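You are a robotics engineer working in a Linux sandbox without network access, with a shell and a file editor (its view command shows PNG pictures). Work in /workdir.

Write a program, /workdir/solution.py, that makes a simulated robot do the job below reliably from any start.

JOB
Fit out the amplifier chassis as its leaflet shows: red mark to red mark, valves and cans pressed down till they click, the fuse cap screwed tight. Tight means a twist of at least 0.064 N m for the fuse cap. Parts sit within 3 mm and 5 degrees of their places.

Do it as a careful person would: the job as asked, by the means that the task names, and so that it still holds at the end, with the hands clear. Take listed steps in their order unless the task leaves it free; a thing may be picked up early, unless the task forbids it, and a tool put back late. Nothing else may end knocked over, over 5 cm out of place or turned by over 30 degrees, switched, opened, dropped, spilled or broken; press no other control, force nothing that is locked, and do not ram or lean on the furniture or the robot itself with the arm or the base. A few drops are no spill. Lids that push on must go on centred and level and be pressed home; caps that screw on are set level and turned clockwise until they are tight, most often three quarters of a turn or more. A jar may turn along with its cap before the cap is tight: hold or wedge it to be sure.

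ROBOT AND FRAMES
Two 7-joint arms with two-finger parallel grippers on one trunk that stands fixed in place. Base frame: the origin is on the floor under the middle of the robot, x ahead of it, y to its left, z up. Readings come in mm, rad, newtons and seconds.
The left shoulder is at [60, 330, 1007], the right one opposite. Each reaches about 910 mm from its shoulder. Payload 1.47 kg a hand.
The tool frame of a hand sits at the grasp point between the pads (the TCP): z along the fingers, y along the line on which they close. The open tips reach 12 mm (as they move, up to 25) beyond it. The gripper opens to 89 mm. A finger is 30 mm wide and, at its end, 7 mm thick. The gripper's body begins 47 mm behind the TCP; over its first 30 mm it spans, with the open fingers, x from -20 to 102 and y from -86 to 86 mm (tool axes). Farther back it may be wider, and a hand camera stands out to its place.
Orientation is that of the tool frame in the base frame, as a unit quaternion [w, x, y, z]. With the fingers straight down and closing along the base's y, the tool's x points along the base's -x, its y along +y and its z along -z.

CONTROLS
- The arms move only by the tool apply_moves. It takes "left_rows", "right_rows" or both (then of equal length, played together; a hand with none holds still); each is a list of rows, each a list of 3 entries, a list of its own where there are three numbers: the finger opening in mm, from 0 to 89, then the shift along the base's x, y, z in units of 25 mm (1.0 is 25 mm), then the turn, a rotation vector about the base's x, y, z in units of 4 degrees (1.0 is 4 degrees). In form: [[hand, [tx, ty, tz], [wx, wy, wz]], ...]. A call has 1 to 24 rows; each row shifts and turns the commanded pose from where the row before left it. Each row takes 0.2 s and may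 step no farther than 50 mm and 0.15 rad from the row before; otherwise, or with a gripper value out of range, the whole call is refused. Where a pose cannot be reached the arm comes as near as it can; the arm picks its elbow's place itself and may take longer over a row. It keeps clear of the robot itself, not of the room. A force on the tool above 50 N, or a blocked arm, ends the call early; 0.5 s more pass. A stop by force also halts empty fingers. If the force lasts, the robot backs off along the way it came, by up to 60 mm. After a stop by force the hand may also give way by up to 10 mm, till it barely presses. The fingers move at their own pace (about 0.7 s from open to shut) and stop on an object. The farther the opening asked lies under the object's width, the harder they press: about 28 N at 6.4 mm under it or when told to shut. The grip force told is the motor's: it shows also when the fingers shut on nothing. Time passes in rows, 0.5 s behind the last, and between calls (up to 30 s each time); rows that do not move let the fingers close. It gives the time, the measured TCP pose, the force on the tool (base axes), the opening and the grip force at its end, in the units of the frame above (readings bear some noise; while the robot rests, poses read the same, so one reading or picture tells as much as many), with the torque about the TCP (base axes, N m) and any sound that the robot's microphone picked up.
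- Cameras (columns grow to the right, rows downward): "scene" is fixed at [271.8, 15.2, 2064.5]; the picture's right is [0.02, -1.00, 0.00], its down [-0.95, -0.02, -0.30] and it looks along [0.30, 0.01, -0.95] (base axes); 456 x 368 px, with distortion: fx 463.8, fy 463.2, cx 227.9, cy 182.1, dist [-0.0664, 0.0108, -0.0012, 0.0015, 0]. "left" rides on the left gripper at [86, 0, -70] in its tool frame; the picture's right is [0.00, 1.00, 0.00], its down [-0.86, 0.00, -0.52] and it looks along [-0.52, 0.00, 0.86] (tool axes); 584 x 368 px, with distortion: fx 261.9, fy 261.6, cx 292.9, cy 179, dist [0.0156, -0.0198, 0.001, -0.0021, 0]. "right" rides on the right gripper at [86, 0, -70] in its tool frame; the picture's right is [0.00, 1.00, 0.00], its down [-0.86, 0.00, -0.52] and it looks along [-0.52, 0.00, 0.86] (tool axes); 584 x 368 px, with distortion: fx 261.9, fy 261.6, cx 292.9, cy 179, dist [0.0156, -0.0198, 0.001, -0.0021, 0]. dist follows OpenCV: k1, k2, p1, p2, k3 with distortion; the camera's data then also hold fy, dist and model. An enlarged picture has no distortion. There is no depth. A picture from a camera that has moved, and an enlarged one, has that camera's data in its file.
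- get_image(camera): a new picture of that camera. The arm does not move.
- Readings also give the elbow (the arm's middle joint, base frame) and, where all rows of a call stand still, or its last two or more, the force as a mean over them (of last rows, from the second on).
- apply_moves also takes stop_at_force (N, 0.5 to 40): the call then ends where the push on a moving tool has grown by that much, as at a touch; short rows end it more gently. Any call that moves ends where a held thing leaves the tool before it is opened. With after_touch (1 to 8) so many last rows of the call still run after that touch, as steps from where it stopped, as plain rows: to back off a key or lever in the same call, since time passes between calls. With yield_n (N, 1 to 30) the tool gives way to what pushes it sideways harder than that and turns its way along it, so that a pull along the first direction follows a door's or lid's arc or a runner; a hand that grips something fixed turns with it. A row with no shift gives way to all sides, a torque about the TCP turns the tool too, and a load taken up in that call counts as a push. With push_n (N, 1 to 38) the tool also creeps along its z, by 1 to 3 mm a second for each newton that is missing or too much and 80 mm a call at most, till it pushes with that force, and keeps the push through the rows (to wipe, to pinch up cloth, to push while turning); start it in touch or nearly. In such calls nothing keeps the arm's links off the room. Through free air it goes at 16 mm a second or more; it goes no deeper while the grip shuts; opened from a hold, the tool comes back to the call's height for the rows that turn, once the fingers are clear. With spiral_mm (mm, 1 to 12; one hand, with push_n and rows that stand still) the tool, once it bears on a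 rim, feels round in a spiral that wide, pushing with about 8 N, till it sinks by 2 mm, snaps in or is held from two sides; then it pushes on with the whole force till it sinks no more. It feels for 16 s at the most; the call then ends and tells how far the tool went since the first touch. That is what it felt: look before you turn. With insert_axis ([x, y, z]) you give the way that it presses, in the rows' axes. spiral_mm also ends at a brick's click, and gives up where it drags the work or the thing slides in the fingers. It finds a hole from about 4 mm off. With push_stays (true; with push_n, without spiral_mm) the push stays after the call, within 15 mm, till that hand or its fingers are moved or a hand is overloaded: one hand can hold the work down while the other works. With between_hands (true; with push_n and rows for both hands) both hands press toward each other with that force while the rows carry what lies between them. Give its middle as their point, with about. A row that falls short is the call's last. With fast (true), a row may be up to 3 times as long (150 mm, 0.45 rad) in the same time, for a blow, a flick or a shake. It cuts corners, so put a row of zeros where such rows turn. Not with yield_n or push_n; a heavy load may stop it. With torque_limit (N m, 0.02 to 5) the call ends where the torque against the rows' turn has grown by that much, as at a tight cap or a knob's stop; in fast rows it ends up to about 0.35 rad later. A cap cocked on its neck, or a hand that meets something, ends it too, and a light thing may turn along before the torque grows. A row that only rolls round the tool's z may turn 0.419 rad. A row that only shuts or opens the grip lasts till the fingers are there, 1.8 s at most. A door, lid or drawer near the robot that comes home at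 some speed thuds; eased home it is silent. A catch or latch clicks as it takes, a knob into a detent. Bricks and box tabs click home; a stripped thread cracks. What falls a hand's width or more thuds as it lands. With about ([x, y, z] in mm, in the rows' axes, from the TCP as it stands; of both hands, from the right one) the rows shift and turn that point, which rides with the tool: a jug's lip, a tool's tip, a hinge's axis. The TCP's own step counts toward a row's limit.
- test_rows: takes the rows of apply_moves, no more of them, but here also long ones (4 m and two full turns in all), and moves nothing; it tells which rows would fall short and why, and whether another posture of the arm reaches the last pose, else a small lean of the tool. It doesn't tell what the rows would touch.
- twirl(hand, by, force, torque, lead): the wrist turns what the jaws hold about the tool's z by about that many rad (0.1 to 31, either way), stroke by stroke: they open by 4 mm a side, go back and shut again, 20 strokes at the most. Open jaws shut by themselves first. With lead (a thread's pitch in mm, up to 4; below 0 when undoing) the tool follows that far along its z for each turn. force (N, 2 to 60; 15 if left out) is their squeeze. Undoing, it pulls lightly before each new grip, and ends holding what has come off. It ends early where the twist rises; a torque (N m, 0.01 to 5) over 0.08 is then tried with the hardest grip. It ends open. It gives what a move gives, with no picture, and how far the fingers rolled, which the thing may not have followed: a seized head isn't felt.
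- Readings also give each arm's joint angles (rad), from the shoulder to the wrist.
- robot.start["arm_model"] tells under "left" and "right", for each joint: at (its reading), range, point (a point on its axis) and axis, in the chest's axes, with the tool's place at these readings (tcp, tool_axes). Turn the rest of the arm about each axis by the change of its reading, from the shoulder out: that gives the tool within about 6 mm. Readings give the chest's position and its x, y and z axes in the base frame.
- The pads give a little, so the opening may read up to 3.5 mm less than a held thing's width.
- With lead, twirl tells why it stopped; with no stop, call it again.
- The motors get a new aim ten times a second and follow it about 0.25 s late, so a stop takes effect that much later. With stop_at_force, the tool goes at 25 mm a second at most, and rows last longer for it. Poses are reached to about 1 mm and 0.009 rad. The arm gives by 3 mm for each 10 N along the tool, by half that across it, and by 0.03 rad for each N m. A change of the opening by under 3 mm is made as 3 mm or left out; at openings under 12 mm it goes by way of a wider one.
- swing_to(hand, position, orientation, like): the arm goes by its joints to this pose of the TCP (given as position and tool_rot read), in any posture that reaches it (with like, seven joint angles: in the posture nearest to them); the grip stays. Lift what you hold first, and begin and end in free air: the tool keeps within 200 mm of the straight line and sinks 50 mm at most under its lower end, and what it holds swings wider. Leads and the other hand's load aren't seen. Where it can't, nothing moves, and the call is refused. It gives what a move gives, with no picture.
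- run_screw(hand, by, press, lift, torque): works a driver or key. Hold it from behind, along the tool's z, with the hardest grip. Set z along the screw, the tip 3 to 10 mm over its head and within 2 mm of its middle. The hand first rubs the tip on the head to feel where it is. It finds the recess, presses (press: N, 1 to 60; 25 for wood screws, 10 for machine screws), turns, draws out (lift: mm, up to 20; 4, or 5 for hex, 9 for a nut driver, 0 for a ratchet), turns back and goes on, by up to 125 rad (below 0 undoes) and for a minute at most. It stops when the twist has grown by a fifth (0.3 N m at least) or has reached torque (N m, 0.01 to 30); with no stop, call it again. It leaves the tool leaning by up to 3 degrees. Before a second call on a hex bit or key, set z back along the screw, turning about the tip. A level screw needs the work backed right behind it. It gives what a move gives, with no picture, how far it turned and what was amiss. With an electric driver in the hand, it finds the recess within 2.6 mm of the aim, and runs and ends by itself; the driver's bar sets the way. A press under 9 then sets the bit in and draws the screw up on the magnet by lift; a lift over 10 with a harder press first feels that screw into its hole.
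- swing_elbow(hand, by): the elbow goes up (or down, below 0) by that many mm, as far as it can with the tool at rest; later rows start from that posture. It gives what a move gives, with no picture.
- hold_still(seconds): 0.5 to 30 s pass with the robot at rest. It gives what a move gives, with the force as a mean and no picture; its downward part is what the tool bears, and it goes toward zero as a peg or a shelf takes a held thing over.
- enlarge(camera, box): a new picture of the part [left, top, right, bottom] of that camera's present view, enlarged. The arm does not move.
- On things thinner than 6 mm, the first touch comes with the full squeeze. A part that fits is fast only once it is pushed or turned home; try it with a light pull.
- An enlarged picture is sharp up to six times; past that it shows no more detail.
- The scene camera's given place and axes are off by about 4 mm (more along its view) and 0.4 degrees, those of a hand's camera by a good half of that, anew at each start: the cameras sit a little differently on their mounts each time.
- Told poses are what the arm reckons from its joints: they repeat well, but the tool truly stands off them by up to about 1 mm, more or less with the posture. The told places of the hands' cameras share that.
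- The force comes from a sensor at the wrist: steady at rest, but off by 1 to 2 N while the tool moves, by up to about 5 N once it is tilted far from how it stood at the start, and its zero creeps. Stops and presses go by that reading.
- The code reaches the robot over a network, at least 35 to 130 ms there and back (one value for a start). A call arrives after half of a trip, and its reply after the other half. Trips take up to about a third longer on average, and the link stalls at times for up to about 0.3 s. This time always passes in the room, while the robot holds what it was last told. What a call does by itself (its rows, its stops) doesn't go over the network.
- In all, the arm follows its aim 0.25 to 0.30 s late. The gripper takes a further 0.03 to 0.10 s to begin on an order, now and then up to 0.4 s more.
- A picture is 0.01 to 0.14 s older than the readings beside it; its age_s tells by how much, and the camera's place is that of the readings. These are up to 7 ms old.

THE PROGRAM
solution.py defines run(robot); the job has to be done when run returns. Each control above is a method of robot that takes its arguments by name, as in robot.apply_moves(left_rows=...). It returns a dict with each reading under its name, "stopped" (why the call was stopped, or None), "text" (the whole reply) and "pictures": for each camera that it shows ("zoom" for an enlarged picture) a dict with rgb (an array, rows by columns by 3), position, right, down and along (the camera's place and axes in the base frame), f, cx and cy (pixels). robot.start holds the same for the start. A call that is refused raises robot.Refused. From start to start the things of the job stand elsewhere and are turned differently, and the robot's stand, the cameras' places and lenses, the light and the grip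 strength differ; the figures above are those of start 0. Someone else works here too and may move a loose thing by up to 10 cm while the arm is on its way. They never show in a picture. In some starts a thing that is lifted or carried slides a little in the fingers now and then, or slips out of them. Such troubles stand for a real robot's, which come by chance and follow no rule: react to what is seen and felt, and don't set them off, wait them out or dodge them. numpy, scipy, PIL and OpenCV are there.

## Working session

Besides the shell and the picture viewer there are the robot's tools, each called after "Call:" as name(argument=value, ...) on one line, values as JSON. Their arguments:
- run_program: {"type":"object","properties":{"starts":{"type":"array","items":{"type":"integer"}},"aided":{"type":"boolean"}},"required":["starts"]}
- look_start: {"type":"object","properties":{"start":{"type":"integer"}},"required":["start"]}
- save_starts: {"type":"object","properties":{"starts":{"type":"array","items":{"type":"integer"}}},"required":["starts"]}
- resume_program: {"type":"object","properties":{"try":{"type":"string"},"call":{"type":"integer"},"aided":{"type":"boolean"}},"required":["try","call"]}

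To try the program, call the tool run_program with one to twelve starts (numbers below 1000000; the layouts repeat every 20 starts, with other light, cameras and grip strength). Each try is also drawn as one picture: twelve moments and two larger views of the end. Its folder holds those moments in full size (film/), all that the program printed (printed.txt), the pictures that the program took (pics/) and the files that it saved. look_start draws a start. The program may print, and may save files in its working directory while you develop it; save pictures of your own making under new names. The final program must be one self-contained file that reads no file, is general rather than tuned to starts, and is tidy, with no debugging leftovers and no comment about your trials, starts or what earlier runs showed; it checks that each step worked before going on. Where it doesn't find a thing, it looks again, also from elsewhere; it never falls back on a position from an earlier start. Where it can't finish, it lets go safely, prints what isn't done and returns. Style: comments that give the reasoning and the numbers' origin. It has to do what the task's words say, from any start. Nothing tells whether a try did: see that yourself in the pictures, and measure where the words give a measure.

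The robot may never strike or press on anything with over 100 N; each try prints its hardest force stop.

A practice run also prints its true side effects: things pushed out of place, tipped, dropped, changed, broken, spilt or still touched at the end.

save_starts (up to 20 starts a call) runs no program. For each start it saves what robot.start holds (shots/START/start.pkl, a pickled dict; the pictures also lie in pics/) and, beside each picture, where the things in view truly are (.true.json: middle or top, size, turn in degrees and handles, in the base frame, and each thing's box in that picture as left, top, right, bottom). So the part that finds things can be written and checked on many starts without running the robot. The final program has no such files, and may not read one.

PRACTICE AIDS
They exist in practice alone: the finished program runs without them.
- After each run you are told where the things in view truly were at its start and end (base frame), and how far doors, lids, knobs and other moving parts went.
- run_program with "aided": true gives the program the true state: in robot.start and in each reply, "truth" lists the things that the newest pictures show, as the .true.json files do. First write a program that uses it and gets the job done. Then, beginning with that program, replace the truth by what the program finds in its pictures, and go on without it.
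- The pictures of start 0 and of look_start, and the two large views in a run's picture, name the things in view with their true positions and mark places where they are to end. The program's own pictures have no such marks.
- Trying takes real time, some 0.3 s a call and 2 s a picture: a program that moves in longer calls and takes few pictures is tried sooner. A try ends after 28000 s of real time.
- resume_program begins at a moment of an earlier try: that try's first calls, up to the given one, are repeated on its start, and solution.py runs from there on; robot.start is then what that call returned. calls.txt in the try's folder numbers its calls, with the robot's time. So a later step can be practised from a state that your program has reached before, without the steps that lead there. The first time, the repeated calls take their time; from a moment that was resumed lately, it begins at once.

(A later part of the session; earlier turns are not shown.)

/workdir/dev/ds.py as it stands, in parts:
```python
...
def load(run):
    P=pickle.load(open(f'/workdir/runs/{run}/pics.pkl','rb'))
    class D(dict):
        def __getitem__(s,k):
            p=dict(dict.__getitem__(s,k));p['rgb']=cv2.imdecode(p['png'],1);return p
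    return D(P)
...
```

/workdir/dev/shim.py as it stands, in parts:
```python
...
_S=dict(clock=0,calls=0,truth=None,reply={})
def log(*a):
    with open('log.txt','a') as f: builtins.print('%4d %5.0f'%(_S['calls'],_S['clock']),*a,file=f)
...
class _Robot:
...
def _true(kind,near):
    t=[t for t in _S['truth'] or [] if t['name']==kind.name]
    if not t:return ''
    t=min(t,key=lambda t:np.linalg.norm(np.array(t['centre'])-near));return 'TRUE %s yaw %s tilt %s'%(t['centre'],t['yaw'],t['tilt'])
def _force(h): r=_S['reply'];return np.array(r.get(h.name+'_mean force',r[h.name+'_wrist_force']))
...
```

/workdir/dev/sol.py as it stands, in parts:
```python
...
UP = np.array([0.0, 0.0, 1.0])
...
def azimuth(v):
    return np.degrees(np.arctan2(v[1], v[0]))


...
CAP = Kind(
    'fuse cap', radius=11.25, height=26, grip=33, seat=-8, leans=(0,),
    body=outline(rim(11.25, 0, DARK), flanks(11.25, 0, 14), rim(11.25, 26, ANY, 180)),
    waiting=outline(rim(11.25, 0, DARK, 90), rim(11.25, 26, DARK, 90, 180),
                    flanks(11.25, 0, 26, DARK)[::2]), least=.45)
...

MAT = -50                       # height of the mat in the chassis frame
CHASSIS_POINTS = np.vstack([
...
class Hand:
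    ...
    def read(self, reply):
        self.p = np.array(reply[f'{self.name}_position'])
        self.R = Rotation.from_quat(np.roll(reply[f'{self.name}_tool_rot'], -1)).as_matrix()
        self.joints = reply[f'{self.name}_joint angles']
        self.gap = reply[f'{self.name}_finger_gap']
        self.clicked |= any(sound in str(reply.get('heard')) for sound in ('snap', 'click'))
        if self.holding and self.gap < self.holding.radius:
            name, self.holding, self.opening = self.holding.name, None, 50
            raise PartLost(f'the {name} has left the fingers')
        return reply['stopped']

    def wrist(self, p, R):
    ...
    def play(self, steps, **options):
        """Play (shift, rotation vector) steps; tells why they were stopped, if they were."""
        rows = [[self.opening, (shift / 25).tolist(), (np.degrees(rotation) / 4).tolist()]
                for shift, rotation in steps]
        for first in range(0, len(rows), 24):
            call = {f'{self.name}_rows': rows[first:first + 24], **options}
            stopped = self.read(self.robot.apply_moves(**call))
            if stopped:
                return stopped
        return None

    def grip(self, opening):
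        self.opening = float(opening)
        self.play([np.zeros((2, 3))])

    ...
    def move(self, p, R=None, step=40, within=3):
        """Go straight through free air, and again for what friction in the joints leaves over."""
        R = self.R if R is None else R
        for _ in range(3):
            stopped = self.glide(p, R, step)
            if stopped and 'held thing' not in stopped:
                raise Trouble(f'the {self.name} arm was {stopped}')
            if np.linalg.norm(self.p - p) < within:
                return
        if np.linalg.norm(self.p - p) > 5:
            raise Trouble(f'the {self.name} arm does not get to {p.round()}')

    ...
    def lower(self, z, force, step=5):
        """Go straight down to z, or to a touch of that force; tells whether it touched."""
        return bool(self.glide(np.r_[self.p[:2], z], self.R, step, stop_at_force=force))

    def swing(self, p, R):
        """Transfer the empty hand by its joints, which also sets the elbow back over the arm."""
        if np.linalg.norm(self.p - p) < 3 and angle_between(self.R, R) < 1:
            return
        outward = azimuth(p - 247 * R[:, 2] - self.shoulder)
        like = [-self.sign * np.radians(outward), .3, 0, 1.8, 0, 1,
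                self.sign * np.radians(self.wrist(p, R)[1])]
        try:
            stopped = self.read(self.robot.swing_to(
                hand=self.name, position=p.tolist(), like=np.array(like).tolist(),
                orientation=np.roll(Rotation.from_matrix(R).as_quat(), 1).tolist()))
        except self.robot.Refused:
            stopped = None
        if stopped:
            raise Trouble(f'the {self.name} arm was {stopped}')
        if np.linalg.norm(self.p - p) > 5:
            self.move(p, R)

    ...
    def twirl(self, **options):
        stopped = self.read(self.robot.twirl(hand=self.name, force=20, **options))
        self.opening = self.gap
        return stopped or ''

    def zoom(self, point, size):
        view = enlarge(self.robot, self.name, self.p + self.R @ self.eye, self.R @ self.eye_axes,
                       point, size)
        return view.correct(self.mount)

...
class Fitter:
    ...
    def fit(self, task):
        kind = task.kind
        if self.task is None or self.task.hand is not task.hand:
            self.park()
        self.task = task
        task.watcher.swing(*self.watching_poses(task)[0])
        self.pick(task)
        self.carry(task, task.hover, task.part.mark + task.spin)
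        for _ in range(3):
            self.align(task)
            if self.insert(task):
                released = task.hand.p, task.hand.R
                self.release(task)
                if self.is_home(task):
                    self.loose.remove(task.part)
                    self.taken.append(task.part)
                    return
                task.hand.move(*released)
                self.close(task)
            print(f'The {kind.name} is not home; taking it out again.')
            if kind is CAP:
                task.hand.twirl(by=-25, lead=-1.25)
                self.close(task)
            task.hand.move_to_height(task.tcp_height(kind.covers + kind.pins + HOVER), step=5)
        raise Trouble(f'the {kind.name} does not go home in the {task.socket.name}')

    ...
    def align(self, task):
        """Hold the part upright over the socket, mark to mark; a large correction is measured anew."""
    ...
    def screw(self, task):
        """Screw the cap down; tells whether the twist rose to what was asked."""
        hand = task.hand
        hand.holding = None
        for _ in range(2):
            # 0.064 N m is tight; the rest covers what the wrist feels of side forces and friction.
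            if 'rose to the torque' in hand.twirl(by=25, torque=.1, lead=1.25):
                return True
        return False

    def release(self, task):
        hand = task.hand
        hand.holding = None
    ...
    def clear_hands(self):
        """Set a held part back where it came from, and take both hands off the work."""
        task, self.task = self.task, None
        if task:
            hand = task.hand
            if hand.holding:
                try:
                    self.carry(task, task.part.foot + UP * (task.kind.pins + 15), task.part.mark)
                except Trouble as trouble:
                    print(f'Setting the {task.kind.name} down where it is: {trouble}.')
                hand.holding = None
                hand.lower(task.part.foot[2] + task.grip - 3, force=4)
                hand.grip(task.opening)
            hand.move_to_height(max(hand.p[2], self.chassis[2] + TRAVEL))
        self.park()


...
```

```bash
cd /workdir; sed -n '/TASK fuse fuse/,/TASK power/p' runs/021_start16/log.txt | cut -c1-190; echo; sed -n '/TASK fuse cap/,/TASK power/p' runs/021_start13/log.txt | cut -c1-190 | grep -v "locate.*q 0.[456]"; for r in runs/021*; do echo $r snaps $(grep -c snap $r/log.txt) $(tail -1 $r/log.txt); done
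```

```text
  51    70 TASK fuse fuse holder right [ 608.13 -254.28  747.35] side -28 spin 2 lean 0 grip 43 open 22
  55    79   locate [ 607.83 -252.8   747.22] d [-0.3   1.48] q 0.51
  57    84   lower False [ 608.1 -252.3  790.4] short 0.2 [ 0.  -0.2  0.1]
  58    84   locate [ 607.72 -252.8   747.22] d [-0.11  0.  ] q 0.43
  59    85   closed [ 607.8 -252.8  790.2] 6.0 TRUE [608.0, -254.0, 764.0] yaw -90.0 tilt 0
  64    92   lower False [622.6 -94.9 870.5] short -0.7 [-0.3 -0.2 -0.1]
  64    92   carried [622.6 -94.9 870.5] 6.0 [ 0.34  0.56  0.07  1.55 -0.04  1.03  0.87]
  65    92   socket [0.37 0.3  0.32] q 0.73
  67    94   socket [0.32 0.39 0.44] q 0.63
  68    94   socket [-0.02 -0.02  0.01] q 0.64
  68    94   FIT 3 fuse [622.96 -94.35 828.  ] d [0.56 0.5  0.48] rot [ 0.15  0.15 -0.  ] q 0.56 TRUE [623.0, -96.0, 845.0] yaw -88.0 tilt 0
  71    97   aligned off [ 0.49  0.31 -0.12] foot [ 0.25 -0.69 42.5 ]
  72    99    ev apply_moves None stopped in row 8 (right hand): the force on the tool changed by as muc 
  72    99   lower True [622.5 -94.8 862.1] short 13.9 [-0.1  0.   0.1]
  72    99 PRINT The fuse is not home; taking it out again.
  74   100   socket [0.26 0.48 0.42] q 0.63
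  76   103   socket [0.33 0.55 0.24] q 0.73
  77   103   socket [-0.2   0.    0.11] q 0.69
  77   103   FIT 3 fuse [623.85 -94.29 828.86] d [ 0.3  -0.07 -0.74] rot [0.08 0.29 0.  ] q 0.54 TRUE [624.0, -96.0, 845.0] yaw -89.0 tilt 0
  80   106   aligned off [-0.51 -0.96 -0.06] foot [ 0.54 -0.76 43.25]
  81   110   lower False [621.6 -95.1 849.1] short 0.9 [ 0.1 -0.1  0.5]
  84   112   FIT 1 fuse [622.9  -94.93 801.01] d [-0.07 -0.08 -0.21] rot [ 0.23 -0.2  -0.  ] q 0.70 TRUE [623.0, -96.0, 818.0] yaw -92.0 tilt 0
  84   112 HOME fuse
  84   112 TASK fuse cap fuse holder right [ 607.37 -324.37  747.35] side -23 spin -3 lean 0 grip 33 open 38
  87   115   locate [ 607.41 -322.64  747.22] d [0.04 1.73] q 0.68
  89   120   lower False [ 607.6 -322.4  780.2] short -0.0 [ 0.  -0.1  0.3]
  90   120   locate [ 607.58 -322.8   747.22] d [ 0.17 -0.16] q 0.51
  91   121   closed [ 607.4 -322.4  779.9] 22.4 TRUE [608.0, -324.0, 761.0] yaw -90.0 tilt 0
  96   127   lower False [621.4 -94.9 860.1] short -0.8 [ 0.2 -0.2  0.3]
  96   127   carried [621.4 -94.9 860.1] 22.4 [ 0.35  0.57  0.06  1.56 -0.04  1.01  0.88]
  97   127   socket [0.15 0.48 0.07] q 0.59
  99   129   socket [-0.02  0.63  0.19] q 0.51
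 100   129   socket [-0.16  0.01  0.09] q 0.39
 100   129   FIT 3 fuse cap [623.   -94.15 828.48] d [1.36 0.96 1.06] rot [ 0.48 -0.34  0.  ] q 0.61 TRUE [623.0, -96.0, 842.0] yaw -93.0 tilt 1
 103   133   aligned off [0.32 0.55 0.54] foot [ 1.15 -1.46 31.62]
 104   135    ev apply_moves None stopped in row 7 (right hand): the force on the tool changed by as muc 
 104   135   lower True [621.8 -95.3 849.4] short 4.5 [0.6 0.  0.6]
 105   190    ev twirl None the twist at the wrist rose to the torque asked for 12.165
 105   190   twirl [622.6 -95.5 846.7] the twist at the wrist rose to the torque asked for
 108   192   FIT 1 fuse cap [622.96 -94.87 813.52] d [-0.01 -0.03  0.3 ] rot [ 0.1  -0.02  0.  ] q 0.69 TRUE [623.0, -96.0, 827.0] yaw -86.0 tilt 0
 108   192 HOME fuse cap
 108   192 TASK power valve black socket 2 left [762.81 239.38 762.48] side 33 spin -25 lean 26 grip 67 open 48

  77    99 TASK fuse cap fuse holder right [ 608.37 -323.47  747.82] side -23 spin -3 lean 0 grip 33 open 38
  80   103   locate [ 606.4  -323.72  747.34] d [-1.97 -0.25] q 0.70
  82   108   lower False [ 606.9 -324.   780.5] short 0.2 [-0.1 -0.2 -0.4]
  83   108   locate [ 600.81 -337.64  747.34] d [ -5.6  -13.92] q 0.25
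  83   108 PRINT Looking again: the fuse cap is no longer where it was.
  96   114 survey power  [762. 241.] 1.99; screen [ 773. -238.] 1.90; screen [ 693. -268.] 1.89; screen [ 773. -303.] 1.88; screen [ 693. -333.] 1.87; power  [782. 316.] 1.83; small  [676. 3
 111   134 stock screen [ 693.4 -333.4] 90; screen [ 773.2 -303.2] 90; fuse c [ 649.  -279.1] 90; screen [ 693.3 -268.5] 90; screen [ 773.1 -238.3] 90; small  [609.8 201.7] -124; rectif [684
 111   134 TASK fuse cap fuse holder right [ 648.99 -279.06  747.82] side -25 spin -1 lean 0 grip 33 open 38
 117   148   lower False [ 647.7 -279.8  779.9] short -0.4 [-0.2 -0.3 -0.2]
 120   149   closed [ 646.6 -279.8  780. ] 22.3 TRUE [648.0, -280.0, 761.0] yaw -95.0 tilt 0
 125   157   lower False [621.9 -93.9 860.8] short -0.2 [-0.1 -0.3 -0.2]
 125   157   carried [621.9 -93.9 860.8] 22.3 [ 0.36  0.57  0.05  1.56 -0.04  1.01  0.88]
 126   157   socket [0.35 0.23 0.32] q 0.61
 128   159   socket [0.32 0.03 0.32] q 0.51
 129   159   socket [-0.28  0.16  0.19] q 0.38
 129   159   FIT 3 fuse cap [622.42 -94.33 828.83] d [ 0.3  -0.17  0.69] rot [-0.16  0.27 -0.  ] q 0.58 TRUE [623.0, -95.0, 842.0] yaw -95.0 tilt 1
 132   162   aligned off [ 0.46 -0.28 -0.4 ] foot [ 0.63  0.03 31.97]
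 133   164    ev apply_moves None stopped in row 8 (right hand): the force on the tool changed by as muc 
 133   164   lower True [621.3 -95.4 849.7] short 4.4 [-0.3 -0.2  0.2]
 134   219    ev twirl None the twist at the wrist rose to the torque asked for 12.165
 134   219   twirl [622.3 -95.8 845.7] the twist at the wrist rose to the torque asked for
 137   222   FIT 1 fuse cap [622.06 -95.89 813.7 ] d [0.01 0.04 0.36] rot [ 0.09 -0.02  0.  ] q 0.69 TRUE [623.0, -96.0, 827.0] yaw -88.0 tilt 0
 137   222 HOME fuse cap
 137   222 TASK power valve black socket 2 left [763.8  241.71 763.3 ] side 33 spin -25 lean 26 grip 67 open 48
runs/021_start11 snaps 11 414 604 END cpu 36
runs/021_start13 snaps 11 455 645 END cpu 44
runs/021_start16 snaps 11 411 612 END cpu 37
runs/021_start17 snaps 11 418 602 END cpu 36
runs/021_start18 snaps 11 437 634 END cpu 41
runs/021_start2 snaps 11 412 629 END cpu 35
runs/021_start3 snaps 11 401 612 END cpu 33
runs/021_start9 snaps 11 431 618 END cpu 35
```

View /workdir/runs/021_start16/film.png

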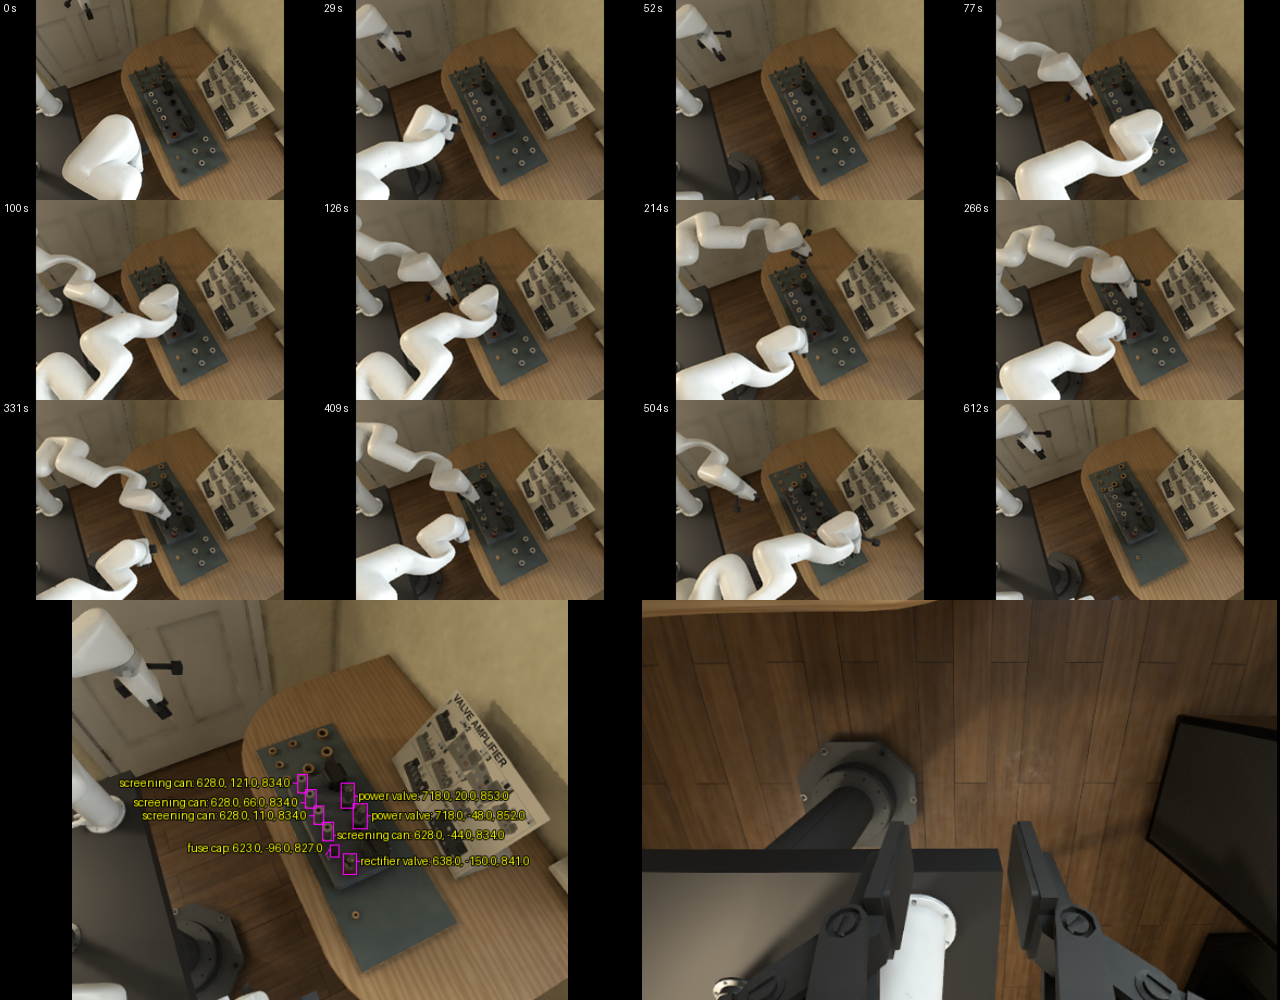

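```bash
cd /workdir; cat > dev/x3.py <<'E'
import pickle
def run(robot):
    r=_Robot(robot);r.start=pickle.load(open('/workdir/shots/16/start.pkl','rb'));F=Fitter(r);now=r.hold_still(seconds=.5)
    L,h=F.hands
    for a in F.hands:a.read(now);a.opening=a.gap
    def show(tag):
        n=r.hold_still(seconds=.5);h.read(n);L.zoom(np.array([623,-96,827.]),90)
        log(tag,'roll %.1f'%azimuth(h.R[:,0]),'M',np.array(n['right_moment'])*1000,'F',_force(h),'gap',h.gap,_true(CAP,h.p),n.get('heard'))
    show('open');h.grip(0);show('shut')
    for k in range(12):
        h.play([np.array([0*UP,-UP*np.radians(1.5)])]);show('cw')
    h.grip(35);show('open')
    for t in(.12,.15,.2,.25,.3,.4):
        log(t,h.twirl(by=6,torque=t,lead=1.25));show('twirled')
E
cat dev/sol.py dev/shim.py dev/x3.py > solution.py; sed -n 103,107p runs/021_start16/calls.txt
```

```text
103 132.6 s apply_moves
104 134.7 s apply_moves
105 190.4 s twirl
106 191.3 s apply_moves
107 192.5 s apply_moves
```

Call:
resume_program(try="021_start16", call=105, aided=true)

```text
start 16: the program ran to its end; ended at 302 s after 63 calls; force stops 0; side effects: none; picture: runs/022_start16/film.png
truly, at the start (base frame, mm): fuse middle [608.0, -254.0, 764.0], turned -90.0 degrees; small valve middle [608.0, 321.0, 779.0], turned -90.0 degrees; small valve middle [608.0, 261.0, 779.0], turned -50.0 degrees; small valve middle [608.0, 201.0, 779.0], turned -125.0 degrees; small valve middle [678.0, 321.0, 779.0], turned -75.0 degrees; screening can middle [773.0, -239.0, 774.0], turned -90.0 degrees; screening can middle [773.0, -304.0, 774.0], turned -90.0 degrees; screening can middle [693.0, -269.0, 774.0], turned -90.0 degrees; screening can middle [693.0, -334.0, 774.0], turned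 -90.0 degrees; power valve middle [783.0, 316.0, 803.0], turned -120.0 degrees; power valve middle [763.0, 241.0, 803.0], turned -65.0 degrees; rectifier valve middle [683.0, 206.0, 792.0], turned -45.0 degrees; fuse cap middle [608.0, -324.0, 761.0], turned -90.0 degrees
truly, at the end (base frame, mm): small valve middle [608.0, 321.0, 779.0], turned -90.0 degrees; small valve middle [608.0, 261.0, 779.0], turned -50.0 degrees; small valve middle [608.0, 201.0, 779.0], turned -125.0 degrees; small valve middle [678.0, 321.0, 779.0], turned -75.0 degrees; screening can middle [773.0, -239.0, 774.0], turned -90.0 degrees; screening can middle [773.0, -304.0, 774.0], turned -90.0 degrees; screening can middle [693.0, -269.0, 774.0], turned -90.0 degrees; screening can middle [693.0, -334.0, 774.0], turned -90.0 degrees; power valve middle [783.0, 316.0, 803.0], turned -120.0 degrees; power valve middle [763.0, 241.0, 803.0], turned -65.0 degrees; rectifier valve middle [683.0, 206.0, 792.0], turned -45.0 degrees; fuse cap middle [623.0, -96.0, 827.0], turned -92.0 degrees; amplifier chassis middle [678.0, -14.0, 803.0], turned -90.0 degrees; amplifier board middle [698.0, -14.0, 751.0], turned -90.0 degrees; amplifier leaflet middle [1015.0, -84.0, 873.0], turned -96.0 degrees
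```

```bash
cd /workdir; cut -c1-190 runs/022_start16/log.txt
```

```text
   3   193 open roll 30.7 M [-20.  40.  30.] F [0.18 0.08 0.29] gap 34.4 TRUE [623.0, -96.0, 827.0] yaw -86.0 tilt 0 None
   6   195 shut roll 30.6 M [-10.  50. -60.] F [0.24 0.16 0.36] gap 22.4 TRUE [623.0, -96.0, 827.0] yaw -86.0 tilt 0 None
   9   197 cw roll 29.4 M [-40.  20.  20.] F [ 0.15 -0.11  0.24] gap 22.4 TRUE [623.0, -96.0, 827.0] yaw -87.0 tilt 0 None
  12   199 cw roll 27.9 M [ 0. 60. 40.] F [ 0.58 -0.02  0.55] gap 22.4 TRUE [623.0, -96.0, 827.0] yaw -88.0 tilt 0 None
  15   201 cw roll 26.2 M [-20.  30.  20.] F [0.24 0.01 0.39] gap 22.4 TRUE [623.0, -96.0, 827.0] yaw -89.0 tilt 0 None
  18   203 cw roll 24.8 M [  0. -10.  50.] F [0.32 0.04 0.21] gap 22.4 TRUE [623.0, -96.0, 827.0] yaw -90.0 tilt 0 None
  21   206 cw roll 23.4 M [ 10. -30.  30.] F [0.1  0.1  0.36] gap 22.4 TRUE [623.0, -96.0, 827.0] yaw -91.0 tilt 0 None
  24   208 cw roll 22.0 M [40.  0. 60.] F [-0.12 -0.3   0.21] gap 22.4 TRUE [623.0, -96.0, 827.0] yaw -93.0 tilt 0 None
  27   210 cw roll 21.0 M [-20.   0. 300.] F [ 0.19 -0.35  0.09] gap 22.4 TRUE [623.0, -96.0, 827.0] yaw -93.0 tilt 0 None
  30   212 cw roll 19.5 M [-90.   0. 400.] F [-0.07 -0.69  0.21] gap 22.4 TRUE [623.0, -96.0, 827.0] yaw -93.0 tilt 0 None
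  33   214 cw roll 17.8 M [ 60.  20. 230.] F [ 0.   -0.35  0.53] gap 22.8 TRUE [623.0, -96.0, 827.0] yaw -93.0 tilt 0 None
  36   216 cw roll 16.2 M [ 10. 110. 250.] F [ 0.2  -0.35  0.4 ] gap 22.8 TRUE [623.0, -96.0, 827.0] yaw -93.0 tilt 0 None
  39   218 cw roll 14.7 M [130.   0. 220.] F [-0.23 -0.54  0.26] gap 22.8 TRUE [623.0, -96.0, 827.0] yaw -93.0 tilt 0 None
  42   220 cw roll 13.6 M [ 40. -10. 270.] F [ 0.09 -0.37  0.36] gap 22.8 TRUE [623.0, -96.0, 827.0] yaw -93.0 tilt 0 None
  45   222 open roll 13.0 M [50. 80. 20.] F [ 0.33 -0.18  0.42] gap 34.4 TRUE [623.0, -96.0, 827.0] yaw -93.0 tilt 0 None
  46   234    ev twirl None the twist at the wrist rose to the torque asked for 0.0
  46   234   twirl [622.8 -95.6 846.7] the twist at the wrist rose to the torque asked for
  46   234 0.12 the twist at the wrist rose to the torque asked for
  48   236 twirled roll 7.8 M [10. 50. 10.] F [ 0.16 -0.24  0.32] gap 33.6 TRUE [623.0, -96.0, 827.0] yaw -91.0 tilt 0 None
  49   247    ev twirl None the twist at the wrist rose to the torque asked for 0.035
  49   247   twirl [622.9 -95.6 846.8] the twist at the wrist rose to the torque asked for
  49   247 0.15 the twist at the wrist rose to the torque asked for
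  51   248 twirled roll 0.0 M [-10.  60.  30.] F [0.27 0.11 0.01] gap 34.8 TRUE [623.0, -96.0, 827.0] yaw -92.0 tilt 0 None
  52   260    ev twirl None the twist at the wrist rose to the torque asked for 0.035
  52   260   twirl [623.  -95.7 846.9] the twist at the wrist rose to the torque asked for
  52   260 0.2 the twist at the wrist rose to the torque asked for
  54   261 twirled roll -8.8 M [20. 30. 30.] F [ 0.18 -0.35  0.25] gap 34.8 TRUE [623.0, -96.0, 827.0] yaw -90.0 tilt 0 None
  55   273    ev twirl None the twist at the wrist rose to the torque asked for 0.175
  55   273   twirl [622.8 -95.7 846.9] the twist at the wrist rose to the torque asked for
  55   273 0.25 the twist at the wrist rose to the torque asked for
  57   274 twirled roll -28.7 M [ 0. 20. 30.] F [-0.02 -0.18  0.24] gap 34.4 TRUE [623.0, -96.0, 827.0] yaw -90.0 tilt 0 None
  58   285    ev twirl None the twist at the wrist rose to the torque asked for 0.017
  58   285   twirl [623.1 -96.  847.1] the twist at the wrist rose to the torque asked for
  58   285 0.3 the twist at the wrist rose to the torque asked for
  60   286 twirled roll -38.1 M [50. 20. 40.] F [ 0.21 -0.31  0.43] gap 34.0 TRUE [623.0, -96.0, 827.0] yaw -89.0 tilt 0 None
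  61   301    ev twirl None the twist at the wrist rose to the torque asked for 0.838
  61   301   twirl [622.9 -95.9 847.3] the twist at the wrist rose to the torque asked for
  61   301 0.4 the twist at the wrist rose to the torque asked for
  63   302 twirled roll -29.9 M [50. 70. 20.] F [ 0.2  -0.39  0.35] gap 34.4 TRUE [623.0, -96.0, 827.0] yaw -92.0 tilt 0 None
```

```bash
cd /workdir; cat > dev/x3.py <<'E'
import pickle
def run(robot):
    r=_Robot(robot);r.start=pickle.load(open('/workdir/shots/16/start.pkl','rb'));F=Fitter(r);now=r.hold_still(seconds=.5)
    L,h=F.hands
    for a in F.hands:a.read(now);a.opening=a.gap
    def show(tag):
        M=_S['reply']['right_moment'][2]*1000;L.zoom(np.array([623,-96,827.]),90)
        log(tag,'roll %.1f'%azimuth(h.R[:,0]),'M %.0f'%M,'gap',h.gap,_true(CAP,h.p))
    def roll(deg,n,**k): return h.play([np.array([0*UP,UP*np.radians(deg/n)])]*n,**k)
    log(now['text'])
    show('open');h.grip(0);show('shut')
    for t in(.02,.03,.045,.064,.08,.1,.13):
        s=roll(6,12,torque_limit=t);show('ccw %s %s'%(t,bool(s)))
        if not s:break
    log(_S['reply']['text'])
    roll(60,10);show('back')
    for t in(.02,.03,.04,.05,.064,.08,.1,.13,.16):
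        for k in range(5):
            s=roll(-18,24,torque_limit=t);show('cw %s %s'%(t,bool(s)))
            if s:break
    log(_S['reply']['text'])
    h.grip(35);show('open');h.grip(0);show('shut')
    for t in(.02,.03,.045,.064,.08,.1,.13):
        s=roll(6,12,torque_limit=t);show('ccw %s %s'%(t,bool(s)))
        if not s:break
E
cat dev/sol.py dev/shim.py dev/x3.py > solution.py
```

```text
(no output)
```

Call:
resume_program(try="021_start16", call=105, aided=true)

```text
start 16: the program ran to its end; ended at 262 s after 58 calls; force stops 0; side effects: va cap is still touched; picture: runs/023_start16/film.png
truly, at the start (base frame, mm): fuse middle [608.0, -254.0, 764.0], turned -90.0 degrees; small valve middle [608.0, 321.0, 779.0], turned -90.0 degrees; small valve middle [608.0, 261.0, 779.0], turned -50.0 degrees; small valve middle [608.0, 201.0, 779.0], turned -125.0 degrees; small valve middle [678.0, 321.0, 779.0], turned -75.0 degrees; screening can middle [773.0, -239.0, 774.0], turned -90.0 degrees; screening can middle [773.0, -304.0, 774.0], turned -90.0 degrees; screening can middle [693.0, -269.0, 774.0], turned -90.0 degrees; screening can middle [693.0, -334.0, 774.0], turned -90.0 degrees; power valve middle [783.0, 316.0, 803.0], turned -120.0 degrees; power valve middle [763.0, 241.0, 803.0], turned -65.0 degrees; rectifier valve middle [683.0, 206.0, 792.0], turned -45.0 degrees; fuse cap middle [608.0, -324.0, 761.0], turned -90.0 degrees
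truly, at the end (base frame, mm): small valve middle [608.0, 321.0, 779.0], turned -90.0 degrees; small valve middle [608.0, 261.0, 779.0], turned -50.0 degrees; small valve middle [608.0, 201.0, 779.0], turned -125.0 degrees; small valve middle [678.0, 321.0, 779.0], turned -75.0 degrees; screening can middle [773.0, -239.0, 774.0], turned -90.0 degrees; screening can middle [773.0, -304.0, 774.0], turned -90.0 degrees; screening can middle [693.0, -269.0, 774.0], turned -90.0 degrees; screening can middle [693.0, -334.0, 774.0], turned -90.0 degrees; power valve middle [783.0, 316.0, 803.0], turned -120.0 degrees; power valve middle [763.0, 241.0, 803.0], turned -65.0 degrees; rectifier valve middle [683.0, 206.0, 792.0], turned -45.0 degrees; fuse cap middle [623.0, -96.0, 827.0], turned -85.0 degrees; amplifier chassis middle [678.0, -14.0, 803.0], turned -90.0 degrees; amplifier board middle [698.0, -14.0, 751.0], turned -90.0 degrees; amplifier leaflet middle [1015.0, -84.0, 873.0], turned -96.0 degrees
```

```bash
cd /workdir; cut -c1-200 runs/023_start16/log.txt | grep -v "^left\|^chest"
```

```text
   1   192 clock: 191.6
right_position: [622.7, -95.5, 846.6]
right_tool_rot: [0.002, 0.964, 0.265, -0.009]
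right_wrist_force: [0.2, -0.1, 0.3]
right_mean force: [0.19, 0.08, 0.28]
right_moment: [0.0, 0.03, 0.01]
right_finger_gap: 34.4
right_finger_force: 0.1
right_joint angles: [0.246, 0.613, 0.19, 1.546, -0.129, 1.014, -0.063]
right_elbow: [261.9, -269.0, 1216.9]
   2   192 open roll 30.7 M 10 gap 34.4 TRUE [623.0, -96.0, 827.0] yaw -86.0 tilt 0
   4   193 shut roll 30.7 M -10 gap 22.4 TRUE [623.0, -96.0, 827.0] yaw -86.0 tilt 0
   5   195    ev apply_moves None stopped in row 7 (right hand): the torque grew by the amount asked; th 
   6   195 ccw 0.02 True roll 33.8 M 0 gap 22.4 TRUE [623.0, -96.0, 827.0] yaw -83.0 tilt 0
   7   196    ev apply_moves None stopped in row 3 (right hand): the torque grew by the amount asked; th 
   8   196 ccw 0.03 True roll 34.0 M 10 gap 22.4 TRUE [623.0, -96.0, 827.0] yaw -83.0 tilt 0
   9   198    ev apply_moves None stopped in row 3 (right hand): the torque grew by the amount asked; th 
  10   198 ccw 0.045 True roll 34.1 M 10 gap 22.4 TRUE [623.0, -96.0, 827.0] yaw -82.0 tilt 0
  11   199    ev apply_moves None stopped in row 2 (right hand): the torque grew by the amount asked; th 
  12   199 ccw 0.064 True roll 34.2 M 20 gap 22.4 TRUE [623.0, -96.0, 827.0] yaw -82.0 tilt 0
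  13   200    ev apply_moves None stopped in row 4 (right hand): the torque grew by the amount asked; th 
  14   200 ccw 0.08 True roll 34.9 M 40 gap 22.4 TRUE [623.0, -96.0, 827.0] yaw -81.0 tilt 0
  16   205 ccw 0.1 False roll 40.9 M -40 gap 22.4 TRUE [623.0, -96.0, 827.0] yaw -76.0 tilt 0
  16   205 clock: 205.1
right_position: [622.8, -95.4, 846.8]
right_tool_rot: [0.003, 0.937, 0.349, -0.012]
right_wrist_force: [0.1, 0.1, 0.4]
right_moment: [-0.02, 0.03, -0.04]
right_finger_gap: 22.4
right_finger_force: 27.9
right_joint angles: [0.225, 0.62, 0.22, 1.539, -0.154, 1.025, -0.225]
right_elbow: [263.9, -271.9, 1215.9]
right joints allow a turn about the tool's z of: [3.84, -3.142]
  18   208 back roll 100.6 M 10 gap 22.4 TRUE [623.0, -96.0, 828.0] yaw -15.0 tilt 0
  19   211    ev apply_moves None stopped in row 9 (right hand): the torque grew by the amount asked; th 
  20   211 cw 0.02 True roll 94.8 M 40 gap 22.4 TRUE [623.0, -96.0, 827.0] yaw -21.0 tilt 0
  22   217 cw 0.03 False roll 76.9 M 30 gap 22.4 TRUE [623.0, -96.0, 827.0] yaw -39.0 tilt 0
  24   224 cw 0.03 False roll 58.9 M 50 gap 22.4 TRUE [623.0, -96.0, 827.0] yaw -57.0 tilt 0
  25   230    ev apply_moves None stopped in row 23 (right hand): the torque grew by the amount asked; t 
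  26   230 cw 0.03 True roll 42.7 M -30 gap 22.4 TRUE [623.0, -96.0, 827.0] yaw -72.0 tilt 0
  27   232    ev apply_moves None stopped in row 3 (right hand): the torque grew by the amount asked; th 
  28   232 cw 0.04 True roll 41.7 M -30 gap 22.4 TRUE [623.0, -96.0, 827.0] yaw -73.0 tilt 0
  29   233    ev apply_moves None stopped in row 4 (right hand): the torque grew by the amount asked; th 
  30   233 cw 0.05 True roll 40.5 M -40 gap 22.4 TRUE [623.0, -96.0, 827.0] yaw -74.0 tilt 0
  31   234    ev apply_moves None stopped in row 3 (right hand): the torque grew by the amount asked; th 
  32   234 cw 0.064 True roll 39.7 M -20 gap 22.4 TRUE [623.0, -96.0, 827.0] yaw -75.0 tilt 0
  33   236    ev apply_moves None stopped in row 3 (right hand): the torque grew by the amount asked; th 
  34   236 cw 0.08 True roll 38.1 M 30 gap 22.4 TRUE [623.0, -96.0, 827.0] yaw -77.0 tilt 0
  35   240    ev apply_moves None stopped in row 9 (right hand): the torque grew by the amount asked; th 
  36   240 cw 0.1 True roll 32.3 M -30 gap 22.4 TRUE [623.0, -96.0, 827.0] yaw -82.0 tilt 0
  37   246    ev apply_moves None stopped in row 17 (right hand): the torque grew by the amount asked; t 
  38   246 cw 0.13 True roll 20.9 M 70 gap 22.4 TRUE [623.0, -96.0, 827.0] yaw -93.0 tilt 0
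  39   248    ev apply_moves None stopped in row 3 (right hand): the torque grew by the amount asked; th 
  40   248 cw 0.16 True roll 20.6 M 20 gap 22.4 TRUE [623.0, -96.0, 827.0] yaw -93.0 tilt 0
  40   248 clock: 247.5
right_position: [623.1, -95.4, 846.5]
right_tool_rot: [0.003, 0.984, 0.179, -0.011]
right_wrist_force: [0.3, -0.1, 0.2]
right_moment: [0.03, 0.01, 0.02]
right_finger_gap: 22.4
right_finger_force: 27.9
right_joint angles: [0.276, 0.614, 0.152, 1.539, -0.103, 1.019, 0.098]
right_elbow: [261.1, -265.2, 1217.0]
right joints allow a turn about the tool's z of: [3.491, -3.491]
stopped in row 3 (right hand): the torque grew by the amount asked; the commanded pose is now the measured one
  42   249 open roll 20.6 M 20 gap 35.2 TRUE [623.0, -96.0, 827.0] yaw -93.0 tilt 0
  44   250 shut roll 20.5 M -30 gap 22.4 TRUE [623.0, -96.0, 827.0] yaw -93.0 tilt 0
  45   251    ev apply_moves None stopped in row 2 (right hand): the torque grew by the amount asked; th 
  46   251 ccw 0.02 True roll 20.9 M 20 gap 22.4 TRUE [623.0, -96.0, 827.0] yaw -93.0 tilt 0
  47   252    ev apply_moves None stopped in row 3 (right hand): the torque grew by the amount asked; th 
  48   252 ccw 0.03 True roll 21.2 M 40 gap 22.4 TRUE [623.0, -96.0, 827.0] yaw -92.0 tilt 0
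  49   253    ev apply_moves None stopped in row 3 (right hand): the torque grew by the amount asked; th 
  50   253 ccw 0.045 True roll 21.6 M 50 gap 22.4 TRUE [623.0, -96.0, 827.0] yaw -92.0 tilt 0
  51   255    ev apply_moves None stopped in row 3 (right hand): the torque grew by the amount asked; th 
  52   255 ccw 0.064 True roll 21.9 M 20 gap 22.4 TRUE [623.0, -96.0, 827.0] yaw -92.0 tilt 0
  53   256    ev apply_moves None stopped in row 3 (right hand): the torque grew by the amount asked; th 
  54   256 ccw 0.08 True roll 22.4 M 20 gap 22.4 TRUE [623.0, -96.0, 827.0] yaw -91.0 tilt 0
  55   257    ev apply_moves None stopped in row 4 (right hand): the torque grew by the amount asked; th 
  56   257 ccw 0.1 True roll 22.8 M 80 gap 22.4 TRUE [623.0, -96.0, 827.0] yaw -91.0 tilt 0
  58   262 ccw 0.13 False roll 28.8 M -80 gap 22.4 TRUE [623.0, -96.0, 827.0] yaw -85.0 tilt 0
```

```bash
cd /workdir/dev; python - <<'E'
s=open('sol.py').read()
def rep(a,b,n=1):
    global s
    assert s.count(a)==n,(a,s.count(a));s=s.replace(a,b)
rep('''        """Screw the cap down; tells whether the twist rose to what was asked."""
        hand = task.hand
        hand.holding = None
        for _ in range(2):
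            # 0.064 N m is tight; the rest covers what the wrist feels of side forces and friction.
            if 'rose to the torque' in hand.twirl(by=25, torque=.1, lead=1.25):
                return True
        return False
''','''        """Screw the cap down; tells whether the twist rose to what was asked."""
        hand = task.hand
        hand.holding = None
        if not any('rose to the torque' in hand.twirl(by=25, torque=.1, lead=PITCH) for _ in range(2)):
            return False
        # Each new grip on the cap's facets may turn it back a little, so one slow turn finishes it.
        # 0.064 N m is tight; the rest covers the wrist's noise and what it feels of side forces.
        hand.grip(0)
        slow_turn = [(0 * UP, np.radians(.5) * hand.R[:, 2])] * 96
        return 'torque' in hand.play(slow_turn, torque_limit=.15)
''')
rep("task.hand.twirl(by=-25, lead=-1.25)","task.hand.twirl(by=-25, lead=-PITCH)")
rep("""MAT = -50 ""","""PITCH = 1.25                    # of the fuse holder's thread: the cap sinks 2.5 mm in two turns
MAT = -50 """)
rep("        return reply['stopped']\n","        return reply['stopped'] or ''\n")
rep("""                return stopped
        return None
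""","""                return stopped
        return ''
""")
rep("            stopped = None\n","            stopped = ''\n")
rep("        return stopped or ''\n","        return stopped\n")
rep("""        for _ in range(3):
            self.align(task)""","""        for _ in range(5):
            self.align(task)""")
rep("""                hand.lower(task.part.foot[2] + task.grip - 3, force=4)
                hand.grip(task.opening)
""","""                hand.lower(task.part.foot[2] + task.grip - 3, force=4)
            hand.grip(task.opening)
""")
open('sol.py','w').write(s)
E
cd ..; cat dev/sol.py dev/shim.py > solution.py
```

```text
(no output)
```

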